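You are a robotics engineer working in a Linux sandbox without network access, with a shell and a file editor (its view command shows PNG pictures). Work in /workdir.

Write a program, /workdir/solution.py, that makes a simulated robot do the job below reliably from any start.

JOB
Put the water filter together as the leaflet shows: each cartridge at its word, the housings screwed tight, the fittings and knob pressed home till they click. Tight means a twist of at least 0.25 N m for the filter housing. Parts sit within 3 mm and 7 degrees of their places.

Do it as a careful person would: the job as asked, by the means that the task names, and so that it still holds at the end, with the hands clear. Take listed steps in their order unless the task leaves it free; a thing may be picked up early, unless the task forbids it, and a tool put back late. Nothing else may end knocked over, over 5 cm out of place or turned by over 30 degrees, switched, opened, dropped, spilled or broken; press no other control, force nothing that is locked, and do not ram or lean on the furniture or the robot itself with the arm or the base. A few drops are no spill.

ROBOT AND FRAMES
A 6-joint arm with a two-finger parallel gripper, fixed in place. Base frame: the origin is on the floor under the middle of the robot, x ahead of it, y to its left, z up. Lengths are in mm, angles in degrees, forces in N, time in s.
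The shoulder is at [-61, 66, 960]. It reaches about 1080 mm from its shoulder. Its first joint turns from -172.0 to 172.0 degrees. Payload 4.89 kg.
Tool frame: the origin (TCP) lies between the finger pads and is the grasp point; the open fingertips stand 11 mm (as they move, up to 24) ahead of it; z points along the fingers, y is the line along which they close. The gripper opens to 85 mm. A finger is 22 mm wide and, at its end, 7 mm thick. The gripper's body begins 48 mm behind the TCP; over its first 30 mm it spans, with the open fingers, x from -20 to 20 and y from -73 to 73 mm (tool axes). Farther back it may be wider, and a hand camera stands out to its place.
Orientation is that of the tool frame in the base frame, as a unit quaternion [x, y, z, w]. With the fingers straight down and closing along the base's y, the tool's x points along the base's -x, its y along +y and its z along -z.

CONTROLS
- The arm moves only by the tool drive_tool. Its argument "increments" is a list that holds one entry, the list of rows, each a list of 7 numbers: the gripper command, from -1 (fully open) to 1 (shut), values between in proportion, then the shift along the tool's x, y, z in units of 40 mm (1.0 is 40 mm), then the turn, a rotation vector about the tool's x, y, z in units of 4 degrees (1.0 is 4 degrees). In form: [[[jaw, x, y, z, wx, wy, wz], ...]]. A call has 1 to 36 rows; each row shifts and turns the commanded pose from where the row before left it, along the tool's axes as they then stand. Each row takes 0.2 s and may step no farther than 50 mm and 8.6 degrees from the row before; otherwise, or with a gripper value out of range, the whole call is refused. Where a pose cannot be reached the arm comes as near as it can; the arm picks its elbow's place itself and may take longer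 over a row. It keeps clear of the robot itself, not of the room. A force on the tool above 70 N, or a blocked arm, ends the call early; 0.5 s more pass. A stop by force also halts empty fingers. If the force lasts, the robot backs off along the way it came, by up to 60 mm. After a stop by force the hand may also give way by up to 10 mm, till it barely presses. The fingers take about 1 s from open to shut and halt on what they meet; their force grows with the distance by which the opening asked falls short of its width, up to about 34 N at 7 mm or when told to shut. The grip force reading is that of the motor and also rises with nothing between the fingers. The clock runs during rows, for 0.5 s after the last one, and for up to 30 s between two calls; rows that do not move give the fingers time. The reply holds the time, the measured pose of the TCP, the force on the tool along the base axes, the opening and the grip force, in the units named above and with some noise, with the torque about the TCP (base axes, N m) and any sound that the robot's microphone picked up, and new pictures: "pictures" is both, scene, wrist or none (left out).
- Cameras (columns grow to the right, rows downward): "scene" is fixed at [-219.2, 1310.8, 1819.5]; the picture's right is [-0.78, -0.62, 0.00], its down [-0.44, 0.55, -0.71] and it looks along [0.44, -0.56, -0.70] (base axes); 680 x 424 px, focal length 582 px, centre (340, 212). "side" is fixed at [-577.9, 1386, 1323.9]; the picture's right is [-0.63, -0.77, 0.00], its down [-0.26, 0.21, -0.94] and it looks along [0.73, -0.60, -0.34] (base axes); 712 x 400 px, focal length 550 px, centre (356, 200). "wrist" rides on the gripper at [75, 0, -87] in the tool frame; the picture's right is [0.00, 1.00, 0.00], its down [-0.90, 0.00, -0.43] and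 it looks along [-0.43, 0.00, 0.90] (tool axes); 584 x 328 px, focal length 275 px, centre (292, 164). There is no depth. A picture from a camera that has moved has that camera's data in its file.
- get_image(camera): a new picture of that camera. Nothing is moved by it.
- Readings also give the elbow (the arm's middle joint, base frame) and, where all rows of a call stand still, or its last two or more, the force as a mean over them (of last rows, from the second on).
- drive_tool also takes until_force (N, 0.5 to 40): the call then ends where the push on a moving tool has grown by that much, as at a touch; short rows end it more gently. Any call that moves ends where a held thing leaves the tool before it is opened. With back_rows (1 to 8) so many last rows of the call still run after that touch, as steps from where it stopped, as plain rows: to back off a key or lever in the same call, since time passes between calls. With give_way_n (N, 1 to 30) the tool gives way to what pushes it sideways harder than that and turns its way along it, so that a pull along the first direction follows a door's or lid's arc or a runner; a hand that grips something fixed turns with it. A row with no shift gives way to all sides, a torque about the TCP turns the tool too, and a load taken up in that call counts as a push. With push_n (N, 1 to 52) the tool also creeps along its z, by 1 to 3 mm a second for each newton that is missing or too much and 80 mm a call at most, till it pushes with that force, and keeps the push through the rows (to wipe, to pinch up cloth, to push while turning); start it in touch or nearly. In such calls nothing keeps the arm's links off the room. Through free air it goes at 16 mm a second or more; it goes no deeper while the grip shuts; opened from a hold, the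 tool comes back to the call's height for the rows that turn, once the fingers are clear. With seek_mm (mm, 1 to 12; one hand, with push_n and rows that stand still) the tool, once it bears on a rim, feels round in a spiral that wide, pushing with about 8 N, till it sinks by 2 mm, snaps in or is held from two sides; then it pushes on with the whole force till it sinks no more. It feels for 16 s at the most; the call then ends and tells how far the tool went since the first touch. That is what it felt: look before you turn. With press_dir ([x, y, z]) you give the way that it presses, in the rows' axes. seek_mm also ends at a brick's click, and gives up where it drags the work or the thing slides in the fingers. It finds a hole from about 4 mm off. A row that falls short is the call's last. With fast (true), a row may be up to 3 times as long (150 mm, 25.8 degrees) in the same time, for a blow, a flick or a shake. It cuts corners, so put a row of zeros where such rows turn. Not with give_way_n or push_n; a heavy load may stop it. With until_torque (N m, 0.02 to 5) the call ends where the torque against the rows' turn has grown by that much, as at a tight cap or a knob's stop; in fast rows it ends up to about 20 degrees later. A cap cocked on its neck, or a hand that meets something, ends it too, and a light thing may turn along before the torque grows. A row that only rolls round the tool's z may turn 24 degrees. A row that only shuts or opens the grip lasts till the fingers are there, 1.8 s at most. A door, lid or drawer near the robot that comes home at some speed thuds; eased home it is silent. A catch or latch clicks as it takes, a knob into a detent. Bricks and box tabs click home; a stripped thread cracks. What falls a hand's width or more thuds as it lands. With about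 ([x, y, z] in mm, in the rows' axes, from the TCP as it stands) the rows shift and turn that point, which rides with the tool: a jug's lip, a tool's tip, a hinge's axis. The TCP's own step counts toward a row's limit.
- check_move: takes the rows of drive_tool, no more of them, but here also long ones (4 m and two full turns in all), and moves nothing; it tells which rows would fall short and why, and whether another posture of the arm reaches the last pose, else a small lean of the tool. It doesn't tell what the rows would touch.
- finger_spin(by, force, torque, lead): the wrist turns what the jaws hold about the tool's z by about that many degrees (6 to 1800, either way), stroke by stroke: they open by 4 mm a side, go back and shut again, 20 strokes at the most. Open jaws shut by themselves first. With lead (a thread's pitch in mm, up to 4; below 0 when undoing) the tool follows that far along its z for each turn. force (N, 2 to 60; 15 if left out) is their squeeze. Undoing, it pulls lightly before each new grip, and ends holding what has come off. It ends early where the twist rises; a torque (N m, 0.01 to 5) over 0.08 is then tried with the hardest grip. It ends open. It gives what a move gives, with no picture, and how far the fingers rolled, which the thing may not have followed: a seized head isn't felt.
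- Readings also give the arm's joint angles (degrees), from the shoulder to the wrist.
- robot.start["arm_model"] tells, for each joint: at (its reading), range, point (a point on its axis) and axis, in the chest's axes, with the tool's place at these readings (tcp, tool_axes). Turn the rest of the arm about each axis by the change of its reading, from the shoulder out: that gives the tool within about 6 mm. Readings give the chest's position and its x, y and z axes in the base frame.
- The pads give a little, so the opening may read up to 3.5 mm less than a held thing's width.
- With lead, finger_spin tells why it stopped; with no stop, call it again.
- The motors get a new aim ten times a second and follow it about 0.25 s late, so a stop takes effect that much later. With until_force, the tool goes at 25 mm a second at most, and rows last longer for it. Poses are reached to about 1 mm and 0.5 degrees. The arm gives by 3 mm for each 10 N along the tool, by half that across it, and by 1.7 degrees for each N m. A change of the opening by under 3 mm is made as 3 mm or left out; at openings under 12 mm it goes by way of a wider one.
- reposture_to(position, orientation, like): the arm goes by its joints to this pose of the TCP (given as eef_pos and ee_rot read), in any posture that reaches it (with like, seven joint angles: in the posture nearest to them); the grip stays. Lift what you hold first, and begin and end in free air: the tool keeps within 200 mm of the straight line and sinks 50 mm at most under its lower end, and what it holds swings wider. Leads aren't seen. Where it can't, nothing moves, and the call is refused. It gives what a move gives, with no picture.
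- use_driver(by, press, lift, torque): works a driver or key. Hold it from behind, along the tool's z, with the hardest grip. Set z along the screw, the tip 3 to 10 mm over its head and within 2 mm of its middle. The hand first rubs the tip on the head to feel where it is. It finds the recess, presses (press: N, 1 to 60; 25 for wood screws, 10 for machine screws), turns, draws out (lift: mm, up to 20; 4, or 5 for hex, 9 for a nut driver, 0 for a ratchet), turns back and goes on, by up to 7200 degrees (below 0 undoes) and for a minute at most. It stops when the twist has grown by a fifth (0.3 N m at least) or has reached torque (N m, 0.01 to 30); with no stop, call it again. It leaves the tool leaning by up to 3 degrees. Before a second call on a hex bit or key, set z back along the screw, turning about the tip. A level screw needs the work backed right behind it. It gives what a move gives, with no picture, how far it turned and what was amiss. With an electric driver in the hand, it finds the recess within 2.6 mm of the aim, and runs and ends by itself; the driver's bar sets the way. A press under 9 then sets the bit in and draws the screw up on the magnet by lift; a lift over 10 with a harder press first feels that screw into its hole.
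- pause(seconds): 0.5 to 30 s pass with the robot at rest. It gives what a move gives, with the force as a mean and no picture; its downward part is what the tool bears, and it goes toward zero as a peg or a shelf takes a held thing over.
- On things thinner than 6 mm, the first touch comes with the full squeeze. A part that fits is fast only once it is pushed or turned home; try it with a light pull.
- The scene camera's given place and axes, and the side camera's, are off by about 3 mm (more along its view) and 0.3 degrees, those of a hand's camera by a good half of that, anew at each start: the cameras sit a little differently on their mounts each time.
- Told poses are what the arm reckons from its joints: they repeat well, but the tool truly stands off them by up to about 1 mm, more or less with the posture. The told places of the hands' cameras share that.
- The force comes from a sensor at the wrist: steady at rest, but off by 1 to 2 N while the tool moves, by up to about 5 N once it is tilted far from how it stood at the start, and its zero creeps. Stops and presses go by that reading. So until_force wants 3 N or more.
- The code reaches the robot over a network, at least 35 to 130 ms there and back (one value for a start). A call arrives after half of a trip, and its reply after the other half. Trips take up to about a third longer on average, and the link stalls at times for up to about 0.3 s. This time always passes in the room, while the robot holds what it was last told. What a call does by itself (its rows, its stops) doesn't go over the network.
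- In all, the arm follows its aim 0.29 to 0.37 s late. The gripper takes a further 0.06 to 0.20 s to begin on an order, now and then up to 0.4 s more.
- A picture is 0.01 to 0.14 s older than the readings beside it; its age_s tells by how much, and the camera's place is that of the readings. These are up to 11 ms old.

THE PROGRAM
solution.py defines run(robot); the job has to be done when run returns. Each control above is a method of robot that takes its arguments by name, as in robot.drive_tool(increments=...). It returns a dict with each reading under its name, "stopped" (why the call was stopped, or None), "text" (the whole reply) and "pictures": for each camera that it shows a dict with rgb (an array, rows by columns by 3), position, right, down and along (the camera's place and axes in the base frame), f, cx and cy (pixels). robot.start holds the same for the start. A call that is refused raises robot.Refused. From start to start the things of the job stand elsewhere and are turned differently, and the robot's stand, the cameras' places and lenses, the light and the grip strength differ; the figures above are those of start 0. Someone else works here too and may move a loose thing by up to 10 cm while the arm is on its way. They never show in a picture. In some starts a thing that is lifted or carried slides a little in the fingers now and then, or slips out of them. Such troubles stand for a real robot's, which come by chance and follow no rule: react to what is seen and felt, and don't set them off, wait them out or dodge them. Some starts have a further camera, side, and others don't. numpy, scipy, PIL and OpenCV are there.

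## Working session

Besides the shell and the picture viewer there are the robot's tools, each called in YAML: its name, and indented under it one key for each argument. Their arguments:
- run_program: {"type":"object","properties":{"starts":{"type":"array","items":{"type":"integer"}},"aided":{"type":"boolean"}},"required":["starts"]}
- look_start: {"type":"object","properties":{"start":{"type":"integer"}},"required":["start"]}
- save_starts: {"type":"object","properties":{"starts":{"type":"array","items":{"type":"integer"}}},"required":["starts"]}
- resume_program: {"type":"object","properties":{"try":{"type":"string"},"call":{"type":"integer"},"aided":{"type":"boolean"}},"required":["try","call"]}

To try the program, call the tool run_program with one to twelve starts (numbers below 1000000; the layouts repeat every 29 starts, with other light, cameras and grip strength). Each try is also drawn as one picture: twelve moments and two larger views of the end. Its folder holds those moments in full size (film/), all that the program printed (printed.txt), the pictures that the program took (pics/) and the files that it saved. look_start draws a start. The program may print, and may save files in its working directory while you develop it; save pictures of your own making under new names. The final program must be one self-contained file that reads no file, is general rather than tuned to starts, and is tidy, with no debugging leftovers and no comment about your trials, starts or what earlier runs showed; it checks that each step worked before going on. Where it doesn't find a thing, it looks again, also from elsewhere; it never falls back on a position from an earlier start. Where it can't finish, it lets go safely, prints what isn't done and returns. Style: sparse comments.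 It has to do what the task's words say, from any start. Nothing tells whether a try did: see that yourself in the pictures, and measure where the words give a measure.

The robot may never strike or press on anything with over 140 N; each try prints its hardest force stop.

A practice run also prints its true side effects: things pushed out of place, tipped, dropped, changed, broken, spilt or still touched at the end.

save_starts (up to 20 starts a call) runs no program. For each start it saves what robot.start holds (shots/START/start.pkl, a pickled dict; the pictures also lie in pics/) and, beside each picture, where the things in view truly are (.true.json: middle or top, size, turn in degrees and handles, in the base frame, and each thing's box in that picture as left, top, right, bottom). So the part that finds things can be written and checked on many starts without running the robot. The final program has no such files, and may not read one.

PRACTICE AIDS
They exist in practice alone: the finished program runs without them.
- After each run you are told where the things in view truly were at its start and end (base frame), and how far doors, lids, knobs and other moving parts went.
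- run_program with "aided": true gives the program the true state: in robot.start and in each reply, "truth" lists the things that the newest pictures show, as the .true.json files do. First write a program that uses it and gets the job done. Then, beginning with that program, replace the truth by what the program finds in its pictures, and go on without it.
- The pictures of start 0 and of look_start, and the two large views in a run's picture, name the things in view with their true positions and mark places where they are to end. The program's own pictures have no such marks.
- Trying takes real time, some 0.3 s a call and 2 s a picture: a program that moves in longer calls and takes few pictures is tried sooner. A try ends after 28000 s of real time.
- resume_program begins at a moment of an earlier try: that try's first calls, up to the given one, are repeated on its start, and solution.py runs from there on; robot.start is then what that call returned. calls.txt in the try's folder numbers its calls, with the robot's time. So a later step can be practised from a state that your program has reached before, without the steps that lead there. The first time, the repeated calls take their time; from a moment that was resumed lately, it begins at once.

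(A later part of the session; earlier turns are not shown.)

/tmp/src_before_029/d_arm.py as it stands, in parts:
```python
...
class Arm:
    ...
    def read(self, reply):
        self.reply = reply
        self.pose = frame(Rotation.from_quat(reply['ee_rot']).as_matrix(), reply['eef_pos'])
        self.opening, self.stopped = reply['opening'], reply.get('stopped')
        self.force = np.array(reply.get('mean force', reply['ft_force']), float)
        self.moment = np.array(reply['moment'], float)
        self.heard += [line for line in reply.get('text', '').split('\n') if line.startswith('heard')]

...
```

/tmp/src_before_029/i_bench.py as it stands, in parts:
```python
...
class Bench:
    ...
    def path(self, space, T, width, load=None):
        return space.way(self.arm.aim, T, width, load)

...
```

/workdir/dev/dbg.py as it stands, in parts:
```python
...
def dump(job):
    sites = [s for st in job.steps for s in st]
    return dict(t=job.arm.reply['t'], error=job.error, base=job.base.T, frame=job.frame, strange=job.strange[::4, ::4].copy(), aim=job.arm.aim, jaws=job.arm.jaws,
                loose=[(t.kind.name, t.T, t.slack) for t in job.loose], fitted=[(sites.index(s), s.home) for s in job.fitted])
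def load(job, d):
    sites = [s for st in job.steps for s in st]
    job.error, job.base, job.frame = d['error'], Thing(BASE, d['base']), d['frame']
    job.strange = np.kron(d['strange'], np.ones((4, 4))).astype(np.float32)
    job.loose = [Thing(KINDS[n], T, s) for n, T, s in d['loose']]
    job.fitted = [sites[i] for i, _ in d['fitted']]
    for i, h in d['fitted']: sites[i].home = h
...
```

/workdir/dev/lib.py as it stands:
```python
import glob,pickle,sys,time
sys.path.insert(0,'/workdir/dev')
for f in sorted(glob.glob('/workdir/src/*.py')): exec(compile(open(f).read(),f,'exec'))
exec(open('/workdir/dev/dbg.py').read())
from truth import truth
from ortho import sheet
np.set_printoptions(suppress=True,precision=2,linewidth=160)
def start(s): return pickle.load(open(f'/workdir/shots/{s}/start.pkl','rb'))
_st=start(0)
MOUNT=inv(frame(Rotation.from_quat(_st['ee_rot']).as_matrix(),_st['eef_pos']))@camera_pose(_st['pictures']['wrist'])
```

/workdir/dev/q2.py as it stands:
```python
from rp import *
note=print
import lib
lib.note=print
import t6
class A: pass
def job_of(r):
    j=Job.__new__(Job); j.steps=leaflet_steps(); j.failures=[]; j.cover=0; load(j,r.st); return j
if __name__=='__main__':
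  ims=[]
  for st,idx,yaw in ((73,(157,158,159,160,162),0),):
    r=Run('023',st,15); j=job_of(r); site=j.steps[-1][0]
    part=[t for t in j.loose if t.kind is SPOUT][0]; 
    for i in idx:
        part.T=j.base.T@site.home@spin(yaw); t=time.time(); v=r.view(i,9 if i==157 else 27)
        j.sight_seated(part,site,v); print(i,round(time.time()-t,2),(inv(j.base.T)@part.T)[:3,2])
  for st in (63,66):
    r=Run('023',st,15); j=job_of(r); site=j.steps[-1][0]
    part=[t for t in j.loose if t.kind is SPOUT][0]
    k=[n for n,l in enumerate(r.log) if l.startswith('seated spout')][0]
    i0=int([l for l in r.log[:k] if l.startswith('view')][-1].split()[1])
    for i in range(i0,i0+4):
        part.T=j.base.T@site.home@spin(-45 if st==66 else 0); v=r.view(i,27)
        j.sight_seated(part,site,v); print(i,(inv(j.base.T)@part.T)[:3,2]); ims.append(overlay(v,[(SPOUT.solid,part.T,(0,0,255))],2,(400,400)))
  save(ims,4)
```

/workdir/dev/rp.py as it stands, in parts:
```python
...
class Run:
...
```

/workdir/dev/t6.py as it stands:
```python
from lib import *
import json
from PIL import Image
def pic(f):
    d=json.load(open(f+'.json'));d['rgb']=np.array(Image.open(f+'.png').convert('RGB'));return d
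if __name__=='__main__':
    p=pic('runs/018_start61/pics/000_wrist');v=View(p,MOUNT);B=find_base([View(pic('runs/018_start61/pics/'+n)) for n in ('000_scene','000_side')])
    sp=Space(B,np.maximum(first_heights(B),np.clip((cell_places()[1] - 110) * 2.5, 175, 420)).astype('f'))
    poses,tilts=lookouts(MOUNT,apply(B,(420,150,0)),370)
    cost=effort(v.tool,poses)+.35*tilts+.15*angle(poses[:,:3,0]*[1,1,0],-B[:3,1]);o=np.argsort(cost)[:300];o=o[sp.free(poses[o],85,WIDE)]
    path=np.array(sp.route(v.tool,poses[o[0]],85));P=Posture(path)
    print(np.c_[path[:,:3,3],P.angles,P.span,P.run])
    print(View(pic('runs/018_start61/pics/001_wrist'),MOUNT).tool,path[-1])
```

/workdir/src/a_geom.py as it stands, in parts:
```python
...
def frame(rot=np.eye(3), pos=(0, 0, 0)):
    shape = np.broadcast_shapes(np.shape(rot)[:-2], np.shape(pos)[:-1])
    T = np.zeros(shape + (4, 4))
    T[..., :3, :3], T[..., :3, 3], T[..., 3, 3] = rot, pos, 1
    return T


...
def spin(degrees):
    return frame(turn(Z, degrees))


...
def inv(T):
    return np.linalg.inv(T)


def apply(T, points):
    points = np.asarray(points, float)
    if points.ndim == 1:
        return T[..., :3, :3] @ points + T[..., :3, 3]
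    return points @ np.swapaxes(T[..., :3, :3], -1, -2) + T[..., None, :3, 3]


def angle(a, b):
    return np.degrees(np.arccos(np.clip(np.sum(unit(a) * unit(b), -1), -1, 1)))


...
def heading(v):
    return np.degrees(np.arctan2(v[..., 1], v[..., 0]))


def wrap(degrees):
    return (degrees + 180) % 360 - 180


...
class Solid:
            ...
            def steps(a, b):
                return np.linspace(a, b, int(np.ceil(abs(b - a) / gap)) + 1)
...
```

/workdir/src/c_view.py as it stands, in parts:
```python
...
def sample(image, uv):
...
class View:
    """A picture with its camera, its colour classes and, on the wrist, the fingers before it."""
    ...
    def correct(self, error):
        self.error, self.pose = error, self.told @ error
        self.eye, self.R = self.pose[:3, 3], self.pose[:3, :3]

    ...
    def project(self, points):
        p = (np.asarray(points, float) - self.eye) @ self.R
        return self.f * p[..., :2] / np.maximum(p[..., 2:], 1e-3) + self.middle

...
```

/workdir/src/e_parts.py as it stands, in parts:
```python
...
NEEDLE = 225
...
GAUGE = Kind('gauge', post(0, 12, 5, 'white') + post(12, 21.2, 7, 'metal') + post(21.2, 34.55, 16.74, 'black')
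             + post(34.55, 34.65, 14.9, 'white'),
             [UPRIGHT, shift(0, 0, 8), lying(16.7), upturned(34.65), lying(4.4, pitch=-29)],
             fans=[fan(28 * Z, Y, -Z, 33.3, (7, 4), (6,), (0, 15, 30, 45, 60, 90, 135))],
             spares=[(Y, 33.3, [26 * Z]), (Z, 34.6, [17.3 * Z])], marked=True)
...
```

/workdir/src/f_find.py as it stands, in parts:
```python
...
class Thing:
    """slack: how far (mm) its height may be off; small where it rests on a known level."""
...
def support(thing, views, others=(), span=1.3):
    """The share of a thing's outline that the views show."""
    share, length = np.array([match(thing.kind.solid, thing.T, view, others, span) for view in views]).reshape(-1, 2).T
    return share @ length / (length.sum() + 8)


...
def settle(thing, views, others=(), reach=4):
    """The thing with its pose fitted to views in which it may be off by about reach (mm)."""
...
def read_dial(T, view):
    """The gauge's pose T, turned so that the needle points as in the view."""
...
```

View /tmp/v.png

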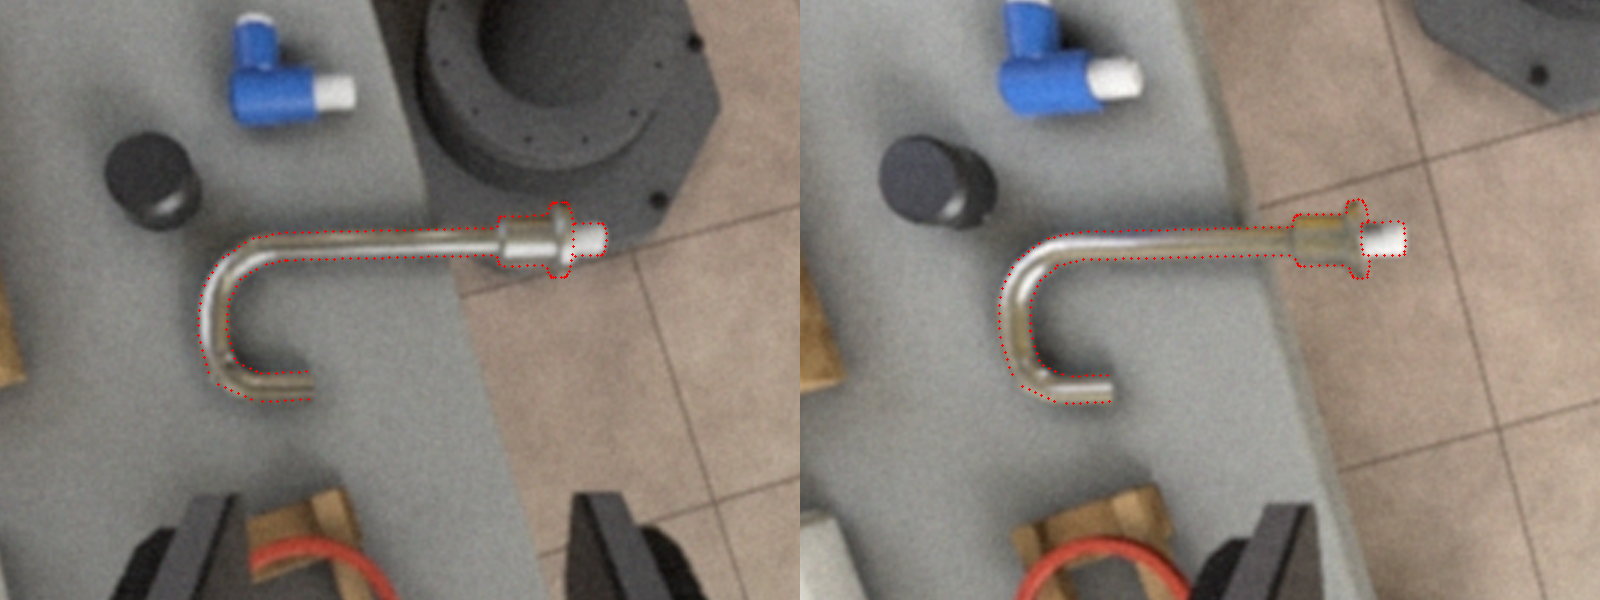

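```bash
cd /workdir/dev; sed -n '140,330p' ../src/f_find.py; cat ../src/d_arm.py
```

```text
def support(thing, views, others=(), span=1.3):
    """The share of a thing's outline that the views show."""
    share, length = np.array([match(thing.kind.solid, thing.T, view, others, span) for view in views]).reshape(-1, 2).T
    return share @ length / (length.sum() + 8)


def best_views(views, thing, count):
    seen = [view for view in views if view.shows(thing.place, margin=12)[0]]
    return sorted(seen, key=lambda view: np.linalg.norm((view.eye - thing.place) * [1.3, 1.3, 1]))[:count]


def settle(thing, views, others=(), reach=4):
    """The thing with its pose fitted to views in which it may be off by about reach (mm)."""
    solid = thing.kind.solid
    zoom = max(view.zoom(np.linalg.norm(view.eye - thing.place)) for view in views)
    steps = np.linspace(-reach, reach, 2 * int(reach * zoom / 1.3) + 1)
    T = scan(solid, thing.T, views, slides(np.eye(4), steps, steps), others)
    T = fit(solid, T, views, (3.5, 3, 2.5, 2, 1.5, 1.5), others, level(T, apply(T, thing.kind.middle), thing.slack))
    return Thing(thing.kind, T, thing.slack)


def read_dial(T, view):
    """The gauge's pose T, turned so that the needle points as in the view."""
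    degrees = np.arange(0, 360, 1.5)
    points = apply(T @ spin(degrees), [(r, 0, 34.6) for r in np.arange(3, 9.6, .5)])
    if T[2, 2] < .9 or not view.shows(points[::10]).all():
        return None
    return T @ spin(degrees[sample(view.colour, view.project(points))[..., 1:].sum((1, 2)).argmin()] - NEEDLE)


def label_is_low(T, view, others):
    """Whether a cartridge at T shows its label at the wrong end. The label breaks the run of its pleats."""
    around = T @ spin(heading(apply(inv(T), view.eye)) + np.arange(-50, 51, 2))
    points = apply(around, [(18.4, 0, z + step) for z in (28, 43, 57.5) for step in (-3.5, 0, 3.5)])
    colours = sample(view.colour, view.project(points)).reshape(-1, 3, 9) / view.level
    low, middle, high = colours[view.shows(points, others).reshape(-1, 9).all(1)].swapaxes(0, 1)
    return np.abs(low - middle).sum() > 1.7 * np.abs(high - middle).sum() + 5


def find_leaflet(views, bench):
    T = bench @ shift(0, 220, 0)
    for moves in ((0,), np.arange(-75, 110, 1.5), np.arange(-7, 7, .5)), (np.arange(-150, 150, 1.5),):
        T = scan(LEAFLET.solid, T, views, slides(T, *moves))
    leaflet = settle(Thing(LEAFLET, T), views)
    return [leaflet] if support(leaflet, views) > .15 else []


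def at_rest(thing, bench):
    """The thing put exactly into the one of its rests that it is near, or None."""
    T = inv(bench) @ thing.T
    for rest in thing.kind.rests:
        if thing.kind.repeat == 0 and abs(rest[2, 2]) < .9:
            rest = rest @ spin(heading(rest[2, :3]) - heading(T[2, :3]))
        R = T[:3, :3] @ rest[:3, :3].T
        S = spin(np.degrees(np.arctan2(R[1, 0] - R[0, 1], R[0, 0] + R[1, 1]))) @ rest
        gap = apply(T, thing.kind.middle) - apply(S, thing.kind.middle)
        if abs(gap[2]) < 3.5 and apart(S, T) < np.clip(300 / thing.kind.radius, 5, 14):
            return Thing(thing.kind, bench @ moved(S, gap * [1, 1, 0]))
    return None


def tipped(thing):
    """The thing tipped to each side in turn, with its lowest point as high as it was."""
    low = apply(thing.T, thing.kind.points)[:, 2].min()
    for way, degrees in itertools.product(range(0, 360, 60), (10, 20)):
        T = nudge(thing.T, np.r_[0, 0, 0, np.radians(degrees) * turn(Z, way) @ X], thing.place)
        yield Thing(thing.kind, moved(T, (low - apply(T, thing.kind.points)[:, 2].min()) * Z), thing.slack)


def odd_rests(kind):
    """Poses in which a thing may lie on or lean against others."""
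    if kind is SEAL:
        options = [(UPRIGHT, lean) for lean in ((0, 21), (0, 42), (18, 0), (40, 0), (24, 12), (14, DECK), (27, DECK))]
    else:
        options = itertools.product(kind.rests[:4], ((-22, 0), (22, 0), (0, BLOCK_TOP + 4), (0, 42)))
    rests = [shift(0, 0, DECK + 1)]
    for rest, (pitch, height) in options:
        T = frame(turn(Y, pitch)) @ rest
        if rest[2, 2] < .9 or not pitch or kind is SEAL:
            rests.append(moved(T, (height - apply(T, kind.points)[:, 2].min()) * Z))
    return rests


def pattern(kind, rest):
    """How a thing at rest looks from above: points, their tones, and weights for and against."""
    points = apply(rest, kind.points)
    cell = np.clip(kind.radius / 30, 1.2, 4)
    low, high = points.min(0) - 12, points.max(0) + 12
    x, y = np.meshgrid(np.arange(low[0], high[0], cell), np.arange(low[1], high[1], cell))
    eye = 1e5 * Z
    rays = unit(np.column_stack([x.ravel(), y.ravel(), 0 * x.ravel()]) - eye)
    depth, piece = (a.reshape(x.shape) for a in kind.solid.cast(apply(inv(rest), eye), rays @ rest[:3, :3]))
    tone, z = kind.solid.tone[piece], eye[2] + depth * rays[:, 2].reshape(x.shape)
    telling = (piece >= 0) & (tone != TONE['grey'])
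    nearest = tuple(ndimage.distance_transform_edt(~telling, return_distances=False, return_indices=True))
    tone = np.where(telling, tone, np.bincount(tone[telling]).argmax())
    z, gap = z[nearest], cell * ndimage.distance_transform_edt(piece < 0)
    picks = [np.flatnonzero(mask) for mask in (telling, (gap > 3.5) & (gap < 8.5) | (piece >= 0) & ~telling)]
    picks = [np.random.default_rng(0).permutation(pick)[:int(40 + kind.radius * 1.2)] for pick in picks]
    weight = np.r_[np.full(len(picks[0]), 1 / len(picks[0])), np.full(len(picks[1]), -.8 / len(picks[1]))]
    pick = np.concatenate(picks)
    return np.column_stack([x.flat[pick], y.flat[pick], z.flat[pick]]), tone.flat[pick], weight


class Chart:
    """Views laid over one another on level planes above a part of the bench."""

    def __init__(self, views, bench, low, high, cell=2.5):
        self.views, self.bench, self.low, self.cell = views, bench, np.array(low, float), cell
        self.size = tuple(((np.array(high) - self.low) / cell).astype(int))
        self.layers, self.weights = {}, {}

    def warp(self, view, image, z):
        origin = apply(self.bench, (*self.low, z)) - view.eye
        lens = np.array([[view.f, 0, view.middle[0]], [0, view.f, view.middle[1]], [0, 0, 1]])
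        H = lens @ view.R.T @ np.column_stack([self.bench[:3, :2] * self.cell, origin])
        return shares(cv2.warpPerspective(image, H, self.size, flags=cv2.INTER_LINEAR | cv2.WARP_INVERSE_MAP))

    def layer(self, tone, z):
        if z not in self.weights:
            x, y = np.meshgrid(*(self.low[i] + self.cell * np.arange(self.size[i], dtype=np.float32) for i in (0, 1)))
            eyes = [apply(inv(self.bench), view.eye).tolist() for view in self.views]
            weights = [self.warp(view, view.clear, z) / (1 + ((x - e[0]) ** 2 + (y - e[1]) ** 2) / (e[2] - z) ** 2) ** 3
                       * (e[2] > z + 40) for view, e in zip(self.views, eyes)]
            self.weights[z] = levels(np.array(weights) / (sum(weights) + .01))
        if (tone, z) not in self.layers:
            self.layers[tone, z] = sum(shares(weight) * self.warp(view, view.cues[TONES[tone]], z)
                                       for view, weight in zip(self.views, self.weights[z]))
        return self.layers[tone, z]

    def blank(self, things):
        """Take the colours of known things out of the views."""
        for view, thing in itertools.product(self.views, things):
            tones = np.unique(thing.kind.solid.tone)
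            view.blank(apply(thing.T, thing.kind.points), tones[VIVID[tones]])
        self.layers.clear()

    def guesses(self, kind, rest, count):
        """The poses, all turns of rest, at which the chart looks most like the kind."""
        points, tones, weights = pattern(kind, rest)
        centre = apply(rest, kind.middle) * [1, 1, 0]
        repeat = kind.repeat if rest[2, 2] > .99 else 360
        turns = np.arange(0, repeat or 1, np.clip(330 / kind.radius, 3, 15))
        pad = int(np.linalg.norm((points - centre)[:, :2], axis=1).max() / self.cell) + 2
        keys = [(tone, 4 * round(z / 4)) for tone, z in zip(tones, points[:, 2])]
        padded = {key: np.pad(self.layer(*key), pad, 'edge') for key in set(keys)}
        w, h = self.size
        best, best_turn = np.full((h, w), -1, np.float32), np.zeros((h, w))
        for degrees in turns:
            score = np.zeros((h, w), np.float32)
            cells = np.rint(apply(spin(degrees), points - centre)[:, :2] / self.cell).astype(int) + pad
            for key, (i, j), weight in zip(keys, cells, weights):
                score = cv2.scaleAdd(padded[key][j:j + h, i:i + w], weight, score)
            best_turn[score > best] = degrees
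            best = np.maximum(best, score)
        peaks = np.argwhere((best == cv2.dilate(best, disc(7 / self.cell))) & (best > .08))
        peaks = peaks[np.argsort(-best[tuple(peaks.T)])[:count]]
        return [(best[j, i], self.bench @ shift(*(self.low + self.cell * np.array([i, j])), 0)
                 @ spin(best_turn[j, i]) @ shift(-centre) @ rest) for j, i in peaks]

    def find(self, kind, rests, known, count=1, tries=6, enough=.3, slack=.01):
        """Up to count things of a kind that lie clear of the known ones, the surest first."""
        guesses = [guess for rest in rests for guess in self.guesses(kind, rest, 40)]
        tried = []
        for score, T in sorted(guesses, key=lambda guess: -guess[0]):
            sure = [guessed for share, guessed, _ in tried if share > .55]
            if len(sure) >= count and (score < .8 * min(sure) or len(tried) >= tries + 2 * count - 2):
                break
            thing = Thing(kind, T)
            views = best_views(self.views, thing, 4)
            if len(tried) >= tries + 2 * count + (12 if kind.radius < 35 else -2) or not views:
                continue
            if any(thing.meets(other, 6) for other in known):
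                continue
            others = screens(known, thing)
            starts = [T]
            if T[2, 2] < .5 and kind.repeat == 0:
                starts.append(nudge(T, np.r_[0, 0, 0, np.pi * Z], thing.place))
            fits = [settle(Thing(kind, S, slack), views, others, max(4, kind.radius / 12)) for S in starts]
            tried.append(max(((support(thing, views, others), score, thing) for thing in fits), key=lambda t: t[0]))
        found = []
        Chart.log = [(round(a, 2), round(float(b), 2), apply(inv(self.bench), c.place).round()) for a, b, c in tried]  #dbg
        for share, score, thing in sorted(tried, key=lambda t: -t[0] - .5 * t[1]):
            if share > enough and len(found) < count and not any(thing.meets(other) for other in known + found):
                found.append(thing)
                thing.share = share
        return found

    def filled(self, z):
        """Where no view looks through the level z onto the bare bench."""
        return np.max([self.warp(view, view.bare, z) for view in self.views], 0) < .7


# ---------------------------------------------------------------- the arm

HUB, MAST, MAST_HEAD = np.array([60., 0, 960]), np.array([-90., -177]), 1425
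UPPER_ARM, FOREARM, SIDESTEP, WRIST, HAND = 425, 392, 134, 100, 242
LINK_GIRTH = 62
DOWN = np.diag([-1., 1, -1])
ROW_SHIFT, ROW_TURN = 47, 8.2


class Posture:
    """The elbow-up posture for tool poses T."""

    def __init__(self, T):
        self.T = T
        self.centre = T[..., :3, 3] - HAND * T[..., :3, 2]
        w = self.centre - HUB
        rho = np.maximum(np.hypot(w[..., 0], w[..., 1]), SIDESTEP + 1)
        slew = heading(w) - np.degrees(np.arcsin(SIDESTEP / rho))
        R = turn(Z, slew)
        M = np.swapaxes(R, -1, -2) @ T[..., :3, :3] @ DOWN
        pitch = np.arctan2(M[..., 0, 2], M[..., 2, 2])
        self.angles = np.stack([slew, np.degrees(pitch), -np.degrees(np.arcsin(np.clip(M[..., 1, 2], -1, 1))),
                                np.degrees(np.arctan2(M[..., 1, 0], M[..., 1, 1]))], -1)
        self.out, self.side = R[..., 0], R[..., 1]
        self.run = np.sqrt(rho ** 2 - SIDESTEP ** 2) - WRIST * np.cos(pitch)
        self.rise = w[..., 2] + WRIST * np.sin(pitch)
        self.span = np.hypot(self.run, self.rise)

    def links(self):
        """Points along the forearm, then along the wrist."""
        span = np.clip(self.span, 60, UPPER_ARM + FOREARM)
        lift = np.arctan2(self.rise, self.run) + np.arccos(
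            np.clip((UPPER_ARM ** 2 + span ** 2 - FOREARM ** 2) / (2 * UPPER_ARM * span), -1, 1))
        elbow = HUB + UPPER_ARM * (np.cos(lift)[..., None] * self.out + np.sin(lift)[..., None] * Z)
        end = HUB + self.run[..., None] * self.out + self.rise[..., None] * Z
        knee = end + SIDESTEP * self.side
        points = [elbow + t * (end - elbow) for t in np.linspace(0, 1, 9)]
        points += [end + t * (knee - end) for t in (.33, .66, 1)]
        points += [knee + t * (self.centre - knee) for t in (-.2, .5, 1)]
        return np.stack(points + [self.centre - 20 * self.T[..., :3, 2]], -2)

    def possible(self):
        slew, pitch, yaw, roll = np.moveaxis(self.angles, -1, 0)
        parts = apply(self.T, [(0, 0, 0), (0, 0, -80), (70, 0, -100), (0, 0, -150)])
        links = self.links
        gap = np.linalg.norm(parts[..., None, :] - links[..., None, :9, :], axis=-1).min((-1, -2))
        points = np.concatenate([links, parts], -2)
        girth = np.where(np.isin(np.arange(points.shape[-2]), range(2, 6)), 72, 92) + 150 * (points[..., 2] > MAST_HEAD)
        from_mast = (np.linalg.norm(points[..., :2] - MAST, axis=-1) - girth).min(-1)
        return ((self.span < 812) & (self.span > 190) & (self.run > 140) & (np.abs(slew) < 125) & (gap > 118)
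                & (from_mast > 0) & (pitch > -100) & (pitch < 85) & (np.abs(yaw) < 68) & (np.abs(roll) < 170))


def orientation(angles):
    slew, pitch, yaw, roll = np.moveaxis(angles, -1, 0)
    return turn(Z, slew) @ turn(Y, pitch) @ turn(X, yaw) @ turn(Z, roll) @ DOWN


def between(A, B, step=ROW_SHIFT, twist=ROW_TURN, back=0):
    """Poses from after A to B. The point that lies back mm up the tool goes straight, and the
    wrist keeps within its joints' ranges."""
    a, b = Posture(A).angles, Posture(B).angles
    start, end = apply(A, -back * Z), apply(B, -back * Z)
    slight = Rotation.from_matrix(A[:3, :3].T @ B[:3, :3])
    n = 1
    while True:
        t = (np.arange(n + 1) / n)[:, None]
        if slight.magnitude() < .2 and abs(a[3] - b[3]) < 180:
            R = A[:3, :3] @ Rotation.from_rotvec(t * slight.as_rotvec()).as_matrix()
        else:
            R = orientation(a + t * (b - a))
        poses = frame(R, start + t * (end - start) + back * R[..., 2])
        worst = max(apart(poses[:-1], poses[1:]).max() / twist,
                    np.linalg.norm(np.diff(poses[:, :3, 3], axis=0), axis=1).max() / step)
        if worst <= 1:
            return poses[1:]
        n = max(n + 1, int(n * worst))


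def backed(T, distance):
    return T @ shift(0, 0, -distance)


class Arm:
    """Drives the tool through poses and keeps track of where it has been told to be."""

    def __init__(self, robot):
        self.robot, self.heard = robot, []
        self.read(robot.start)
        self.aim, self.jaws = self.pose.copy(), min(self.opening, 85)
        self.mount = inv(self.pose) @ camera_pose(robot.start['pictures']['wrist'])

    def read(self, reply):
        self.reply = reply
        self.pose = frame(Rotation.from_quat(reply['ee_rot']).as_matrix(), reply['eef_pos'])
        self.opening, self.stopped = reply['opening'], reply.get('stopped')
        self.force = np.array(reply.get('mean force', reply['ft_force']), float)
        self.moment = np.array(reply['moment'], float)
        self.heard += [line for line in reply.get('text', '').split('\n') if line.startswith('heard')]

    def follow(self, steps, look=False, loaded=False, **options):
        """Run through steps, each a pose or an opening of the jaws. False if that was cut short."""
        rows, aims, aim = [], [], self.aim
        for step in steps:
            if np.ndim(step):
                delta, aim = inv(aim) @ step, step
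            else:
                delta, self.jaws = np.eye(4), float(np.clip(step, 0, 85))
            rows.append([1 - 2 * self.jaws / 85, *(delta[:3, 3] / 40).tolist(),
                         *(Rotation.from_matrix(delta[:3, :3]).as_rotvec(degrees=True) / 4).tolist()])
            aims.append(aim)
        for first in range(0, len(rows), 36):
            last = min(first + 36, len(rows))
            shown = {'pictures': 'wrist'} if look and last == len(rows) else {}
            self.read(self.robot.drive_tool(increments=[rows[first:last]], **shown, **options))
            self.aim = aims[last - 1]
            off = inv(self.aim) @ self.pose
            lag, twist = off[:3, 3], Rotation.from_matrix(off[:3, :3]).as_rotvec()
            if self.stopped:
                self.aim = self.pose.copy()
                return False
            if loaded:
                continue
            if np.linalg.norm(lag) > 4 or np.linalg.norm(twist) > .05:
                note('SHORT', np.round(lag, 1), self.reply['text'][:600].replace('\n', ' | '))  #dbg
                self.aim = self.pose.copy()
                return False
            self.aim = self.aim @ frame(Rotation.from_rotvec(.25 * twist).as_matrix(), .25 * lag)
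        return True

    def line(self, T, step=ROW_SHIFT, **options):
        return self.follow(list(between(self.aim, T, step)), **options)

    def grip(self, width, **options):
        return self.follow([width], **options)

    def view(self):
        picture = (self.reply.get('pictures') or {}).get('wrist')
        return View(picture or self.robot.get_image(camera='wrist')['pictures']['wrist'], self.mount, self.opening)
```

```bash
cd /workdir/dev; awk '/^DONE knob/{f=1} f' ../runs/027_start132/log.txt | grep -v "^base" | cut -c1-150 | sed 's/stopped in row.*//' | tail -22; cat > s3.py <<'E'
from q2 import *
import glob,pickle
out=[]
for d in sorted(glob.glob('/workdir/runs/0[23][0-9]_start*')):
    run,st=d.split('/')[-1].split('_start')
    if int(run)<23 or not os.path.exists(d+'/state13.pkl') or not glob.glob(d+'/pics/*wrist.png'): continue
    try: r=Run(run,st,13)
    except Exception as e: print(d,e); continue
    j=job_of(r); g=[t for t in j.loose if t.kind is GAUGE]
    if not g: continue
    k=[n for n,l in enumerate(r.log) if l.startswith('checkpoint 13')][0]; v=None; n=0
    for l in r.log[k:]:
        if l.startswith('view'): v=int(l.split()[1])
        if l.startswith('DONE') or n>6: break
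        if l.startswith(('confirm gauge','seated gauge')) and v is not None:
            view=r.view(v,45); T=g[0].T if l[0]=='c' else j.base.T@j.steps[5][0].home
            t=settle(Thing(GAUGE,T,.01 if l[0]=='c' else 1),[view]); s=support(t,[view])
            if s>.25 and t.T[2,2]>.9:
                out.append((run,st,v,l[0],frame(j.base.T[:3,:3],t.T[:3,3]),r.files[r.map[v]],r.st['error'])); n+=1
pickle.dump(out,open('/tmp/dials.pkl','wb')); print(len(out))
E
OMP_NUM_THREADS=1 python3 s3.py; sed -n '/^class View/,/^class Outline/p' ../src/c_view.py | head -70
```

```text
load spout 0.65 [ 0.1 -0.2  0. ][-0.5 -0.2 -0.3] slid 0.65 [ 0.  -0.3 -0.3][-1.1 -0.2 -0.3] 
view 141 [ 824. -354.  848.] 832.3
confirm spout 0.61 [-0.4 -1.4  0. ] 0.2
CARRY spout (array([-274.8,  -51.6,   12.2]), 'tilt', 94.2, 'yaw', -90.1) to (array([130., -42.,  28.]), 'tilt', 0.0, 'yaw', 0.0) seated cost 6.0 gape
view 142 [ 823. -266.  835.] 843.0
confirm spout 0.55 [ 0.2 -0.2  0. ] 0.2
view 143 [ 823. -318.  801.] 844.6
confirm spout 0.54 [0.1 0.1 0. ] 0.1
pick spout short 0.8 None opening 16.0 15.6 F [ 4.   -0.65  2.14]
view 144 [ 822. -371.  766.] 849.3
held 0.46 [ 0.6 -0.2  0.9][ 0.4  0.  -0.3]
bring True 24 None 16.0
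view 145 [ 399. -415.  830.] 855.0
load spout 0.65 [0.4 0.1 0.2][ 0.2 -0.1 -0.2] slid 0.69 [0.3 0.2 0.2][ 0.1  8.1 -0.3] 
insert spout 0 0
feel 11.8 sunk 2.7 [ 1.95 -2.47  1.03]
in 4.2 
press 28 [ 0.1  0.6 -1.5] 
view 146 [ 329. -416.  898.] 868.5
view 147 [ 431. -416.  967.] 871.1
view 148 [ 459. -320.  961.] 872.4
seated spout 0.56 3 [0.1 1.  0.4 8.6]
93
class View:
    """A picture with its camera, its colour classes and, on the wrist, the fingers before it."""

    def __init__(self, picture, mount=None, width=85):
        self.rgb = np.asarray(picture['rgb'])
        self.f, self.middle = picture['f'], np.array([picture['cx'], picture['cy']]) - .5
        self.size = np.array(self.rgb.shape[1::-1])
        self.told = camera_pose(picture)
        self.tool = None if mount is None else self.told @ inv(mount)
        self.fingers = None if mount is None else fingers(round(width))
        self.correct(np.eye(4))
        self.classify()

    def correct(self, error):
        self.error, self.pose = error, self.told @ error
        self.eye, self.R = self.pose[:3, 3], self.pose[:3, :3]

    def classify(self):
        rgb = self.rgb.astype(np.float32)
        smooth = cv2.GaussianBlur(rgb, (0, 0), .7)
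        few = smooth[::4, ::4].reshape(-1, 3)
        few = few[(few.max(1) > 55) & (few.max(1) < 245)]
        logs = np.log(few + 1)
        tint = logs - logs.mean(1, keepdims=True)
        cast = np.array([.08, 0, -.08])
        for width in (.15, .1, .06, .06):
            weight = np.exp(-np.sum((tint - cast) ** 2, 1) / (2 * width ** 2)) + 1e-12
            cast = weight @ tint / weight.sum()
        self.level = float(np.exp(weight @ logs.mean(1) / weight.sum()))
        gain = np.exp(-cast).astype(np.float32)
        balanced = smooth * (gain + (1 - gain) * ramp(smooth.min(2, keepdims=True), 215, 250))
        hue, _, value = cv2.split(cv2.cvtColor(balanced, cv2.COLOR_RGB2HSV))
        sat = (value - balanced.min(2)) / (value + 8)
        light = value / self.level

        def band(middle, half, soft):
            return ramp(np.abs(wrap(hue - middle)), half + soft, half)

        plain, dark = ramp(sat, .42, .27), levels(ramp(light, 1.1, .7))
        self.tones = {'red': levels(band(0, 13, 6) * ramp(sat, .3, .5)),
                      'green': levels(band(125, 40, 20) * ramp(sat, .18, .38)),
                      'blue': levels(band(218, 22, 15) * ramp(sat, .22, .42)),
                      'glass': levels(band(218, 30, 20) * ramp(sat, .06, .2)),
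                      'orange': levels(band(21, 7, 6) * ramp(sat, .4, .56)),
                      'wood': levels(band(30, 12, 8) * ramp(sat, .17, .3) * ramp(sat, .78, .65)),
                      'white': levels(plain * ramp(light, .35, .65)),
                      'black': levels(ramp(light, .85, .55) * ramp(sat, .5, .35)),
                      'grey': levels(plain), 'hole': dark, 'hand': dark}
        self.light, self.pallor = light, levels(balanced.min(2) / self.level / PALEST)
        self.colour = cv2.GaussianBlur(rgb, (0, 0), .55)

    def clear(self):
        """Where the fingers don't hide the bench."""
        uv = np.stack(np.meshgrid(*(np.arange(n // 4) * 4 + 1.5 for n in self.size)), -1)
        clear = np.isinf(self.screened(self.rays(uv.reshape(-1, 2)))).reshape(uv.shape[:2]).astype(np.float32)
        return levels(cv2.resize(cv2.erode(clear, np.ones((3, 3))), tuple(self.size)))

    def bare(self):
        """Where the picture shows a wide, even surface."""
        smooth = np.log(cv2.GaussianBlur(self.rgb.astype(np.float32), (0, 0), 1.1) + 25)
        slope = np.hypot(cv2.Sobel(smooth, -1, 1, 0), cv2.Sobel(smooth, -1, 0, 1)).max(2) / 8
        even = (slope < np.clip(3.2 * np.percentile(slope, 30), .012, .025)) & (self.clear > 127)
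        _, labels, stats, _ = cv2.connectedComponentsWithStats(
            cv2.morphologyEx(even.astype(np.uint8), cv2.MORPH_OPEN, disc(2.5)), connectivity=4)
        wide = (stats[labels, cv2.CC_STAT_AREA] > 9000) & (labels > 0)
        return cv2.morphologyEx(levels(wide), cv2.MORPH_CLOSE, disc(2))
```

```bash
cd /workdir/dev; cat > s4.py <<'E'
from q2 import *
import pickle
def new(T, view):
    degrees = np.arange(0, 360, 1.5)
    centres = frame(pos=np.mgrid[-1.4:1.5:.7, -1.4:1.5:.7, :1].reshape(3, -1).T)
    strip = [(r, side, 34.6) for side in (0, -1.8, 1.8) for r in np.arange(2, 10.6, .75)]
    points = apply(T @ centres[:, None] @ spin(degrees), strip)
    pale = sample(view.colour, view.project(points))[..., 1:].sum(-1).reshape(len(centres), len(degrees), 3, -1)
    line = np.sort(np.minimum(pale[:, :, 1], pale[:, :, 2]) - pale[:, :, 0], -1)[..., :-3].mean(-1)
    s=line.max(0); k=s.argmax()
    return degrees[k]-NEEDLE, s[k], s[np.abs(wrap(degrees-degrees[k]))>25].max()
last=None
for run,st,v,k,T,f,err in pickle.load(open('/tmp/dials.pkl','rb')):
    view=View(pic(f),MOUNT,45); view.correct(err)
    o=read_dial(T,view)
    if o is None: continue
    a,s,s2=new(T,view)
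    if last!=(run,st): print(); print(run,st,end=': '); last=(run,st)
    print('%s%d°/%d(%d,%d,%d)'%(k,angle(view.eye-apply(T,34*Z),Z),round(heading((inv(T)@o)[:3,0])),round(wrap(a)),s,s2),end=' ')
E
OMP_NUM_THREADS=1 python3 s4.py
```

```text
023 63: c21°/39(34,156,14) c21°/38(39,161,14) c30°/38(39,169,9) c22°/38(38,152,11) c36°/34(36,147,13) c45°/38(36,152,11) s37°/-2(-2,158,17) 
023 66: c22°/-122(-124,108,8) c22°/-123(-120,119,9) c31°/-123(-124,147,9) s23°/6(2,125,13) s23°/4(4,123,15) s23°/4(0,125,11) 
023 73: c21°/177(177,128,9) c21°/176(174,123,10) c29°/176(172,169,14) s22°/2(2,143,8) s38°/3(-2,131,9) s22°/6(2,135,13) s22°/3(3,129,15) 
027 130: c21°/164(164,111,8) c36°/165(165,95,8) c45°/165(164,124,11) s38°/2(2,138,9) s23°/6(2,134,17) s23°/7(-2,134,14) 
027 132: c21°/38(39,127,14) c52°/36(38,62,10) c60°/176(39,41,13) c36°/38(39,127,10) c51°/33(34,51,10) c60°/35(36,77,11) s53°/4(3,104,9) 
027 133: c6°/-4(-3,130,12) c15°/-3(-3,140,8) s8°/6(2,106,13) s24°/6(-2,117,16) s23°/4(-3,115,12) 
027 135: c21°/-136(-136,98,9) c22°/-136(-136,102,9) c30°/-136(-136,103,7) s23°/5(0,117,13) s23°/3(-2,112,12) s23°/3(-2,109,13) 
028 209: c37°/-3(-2,124,4) 
028 212: c21°/135(135,90,9) c22°/134(134,101,8) c31°/134(134,117,7) s23°/6(2,98,11) s23°/6(2,105,12) s23°/3(-2,100,10) 
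030 293: c22°/141(141,131,11) c22°/141(140,129,9) c30°/141(140,165,9) s23°/3(0,151,14) s23°/5(0,168,16) s23°/3(0,149,13) 
030 306: c22°/36(38,92,9) c52°/-178(33,20,12) c37°/37(33,83,9) c52°/-178(36,12,11) c37°/37(33,82,6) c52°/-180(36,14,8) c37°/37(39,80,6) 
030 307: c6°/-3(-2,112,8) c15°/-3(-2,124,8) s8°/5(2,119,14) s23°/5(0,106,12) s23°/5(0,118,15) 
030 308: c22°/-160(-160,130,10) c21°/-160(-160,115,8) c30°/-162(-162,147,11) s23°/-3(2,111,9) s23°/-3(2,111,10) s22°/-2(-2,108,9) 
030 311: c21°/-43(-44,54,3) c9°/-42(-42,54,6) c0°/-42(-42,70,3) s8°/-1(-2,86,14) s23°/-3(-3,69,8) s23°/-3(-3,68,9) 
030 315: c22°/87(87,125,10) c22°/87(87,136,8) c30°/87(87,175,10) s23°/4(4,126,13) s24°/6(2,141,18) s23°/4(0,127,14) 
030 317: c22°/45(45,156,12) c22°/45(45,148,11) c30°/45(45,184,11) s23°/4(0,150,19) s23°/3(3,158,20) s23°/3(-2,148,12) 
```

```bash
cd /workdir/dev; python3 - <<'E'
s=open('s4.py').read()
a=s.index('def new'); b=s.index('last=None')
s=s[:a]+'''def new(T, view):
    degrees, asides = np.arange(0, 360, 1.), np.arange(-1.4, 1.5, .14)
    strips = [(r, aside + side, 34.6) for aside in asides for side in (0, -1.8, 1.8) for r in np.arange(R0, R1, .75)]
    points = apply(T @ spin(degrees), strips)
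    pale = sample(view.colour, view.project(points))[..., 1:].sum(-1).reshape(len(degrees), len(asides), 3, -1)
    s = np.sort(pale[:, :, 1:].min(2) - pale[:, :, 0], -1)[..., :-2].mean(-1).max(1)
    k=s.argmax(); w=np.maximum(s-.9*s[k],0); d=wrap(degrees-degrees[k]); w[np.abs(d)>10]=0
    return degrees[k]+w@d/w.sum()-NEEDLE, s[k], s[np.abs(wrap(degrees-degrees[k]))>25].max()
R0,R1=float(sys.argv[1]),float(sys.argv[2])
'''+s[b:]
s=s.replace("'%s%d°/%d(%d,%d,%d)'%(k,angle(view.eye-apply(T,34*Z),Z),round(heading((inv(T)@o)[:3,0])),round(wrap(a)),s,s2)","'%s%.1f%s'%(k,wrap(a),'?(%d,%d)'%(s,s2) if s<45 else '')").replace('import pickle','import pickle,sys')
open('s4.py','w').write(s)
E
OMP_NUM_THREADS=1 python3 s4.py 1.5 11; OMP_NUM_THREADS=1 python3 s4.py 0 11.5; grep -h "seated gauge" ../runs/030_*/log.txt | cut -c1-70 | tr '\n' ';' | sed 's/seated gauge//g; s/  */ /g'
```

```text
023 63: c38.4 c38.8 c37.9 c37.9 c37.4 c36.1 s-0.1 
023 66: c-122.3 c-122.4 c-122.6 s0.7 s0.6 s-0.4 
023 73: c175.0 c174.2 c174.4 s2.9 s0.3 s1.9 s1.7 
027 130: c165.3 c165.1 c165.0 s0.9 s0.9 s1.2 
027 132: c36.8 c37.3 c36.2?(35,5) c36.8 c37.1 c37.0 s1.8 
027 133: c-2.9 c-2.8 s-0.1 s0.0 s-1.4 
027 135: c-136.0 c-136.2 c-136.0 s-0.9 s-1.2 s-0.3 
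028 209: c-1.5 
028 212: c133.2 c133.8 c133.3 s-0.1 s-0.1 s-0.1 
030 293: c140.5 c140.8 c140.5 s0.4 s0.4 s0.2 
030 306: c37.2 c34.7?(18,10) c34.7 c33.8?(10,7) c36.2 c34.2?(13,7) c36.5 
030 307: c-3.2 c-2.6 s-0.7 s0.0 s-0.9 
030 308: c-162.4 c-162.4 c-162.4 s-0.0 s0.5 s-0.0 
030 311: c-42.9 c-42.6 c-42.9 s-0.5 s-1.2 s-1.8 
030 315: c87.4 c87.0 c86.7 s-0.0 s0.3 s0.1 
030 317: c45.7 c46.0 c45.2 s0.2 s0.1 s-0.0 
023 63: c38.6 c38.7 c38.2 c37.6 c37.2 c36.3 s-0.3 
023 66: c-122.3 c-122.4 c-122.6 s0.1 s0.3 s0.3 
023 73: c174.9 c174.5 c174.7 s2.9 s0.4 s2.1 s2.1 
027 130: c165.1 c165.1 c164.9 s1.1 s0.7 s0.8 
027 132: c36.9 c37.5 c36.8?(42,20) c37.0 c37.2 c37.4 s1.6 
027 133: c-3.0 c-2.7 s0.2 s-0.1 s-0.8 
027 135: c-136.1 c-136.2 c-136.2 s-0.9 s-1.0 s-0.5 
028 209: c-1.6 
028 212: c133.3 c133.7 c133.6 s0.0 s-0.1 s0.1 
030 293: c140.6 c140.9 c140.6 s0.2 s0.4 s0.2 
030 306: c37.1 c35.6?(21,17) c35.6 c-50.7?(12,12) c36.9 c34.1?(15,12) c36.8 
030 307: c-3.2 c-2.6 s-0.7 s-0.1 s-0.6 
030 308: c-162.8 c-161.8 c-162.1 s0.3 s0.6 s0.3 
030 311: c-42.8 c-42.5 c-42.9 s-0.8 s-1.0 s-1.4 
030 315: c87.6 c87.2 c86.9 s-0.2 s0.8 s0.4 
030 317: c45.7 c45.5 c45.2 s0.4 s0.6 s-0.1  0.66 1 [0.1 2.4 0.5 1.4]; 0.64 1 [0.1 2.8 0.4 1.4]; 0.66 1 [0. 1.6 0.3 1.4]; 0.75 1 [ 0. 5.2 0.4 -0.2]; 0.65 1 [ 0. 2.9 0.2 -0.1]; 0.62 1 [ 0. 1.1 0.2 -0.1]; 0.48 1 [0.1 1.5 0.3 1.7]; 0.47 1 [0. 2.5 0.2 1.7]; 0.52 1 [0. 0.6 0.3 1.8]; 0.56 1 [ 0.1 3.7 1. -0.2]; 0.54 1 [ 0.1 1.4 0.7 -0.1]; 0.52 1 [ 0. -0. 0.4 -0. ]; 0.57 1 [0. 2.8 0.3 0.1]; 0.58 1 [0. 2.8 0.4 0.1]; 0.57 1 [0. 1. 0.3 0.1]; 0.64 1 [0. 3. 0.1 1.1]; 0.7 1 [0. 2.9 0.2 1.1]; 0.65 1 [ 0. 1.7 0. -0.4];
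```

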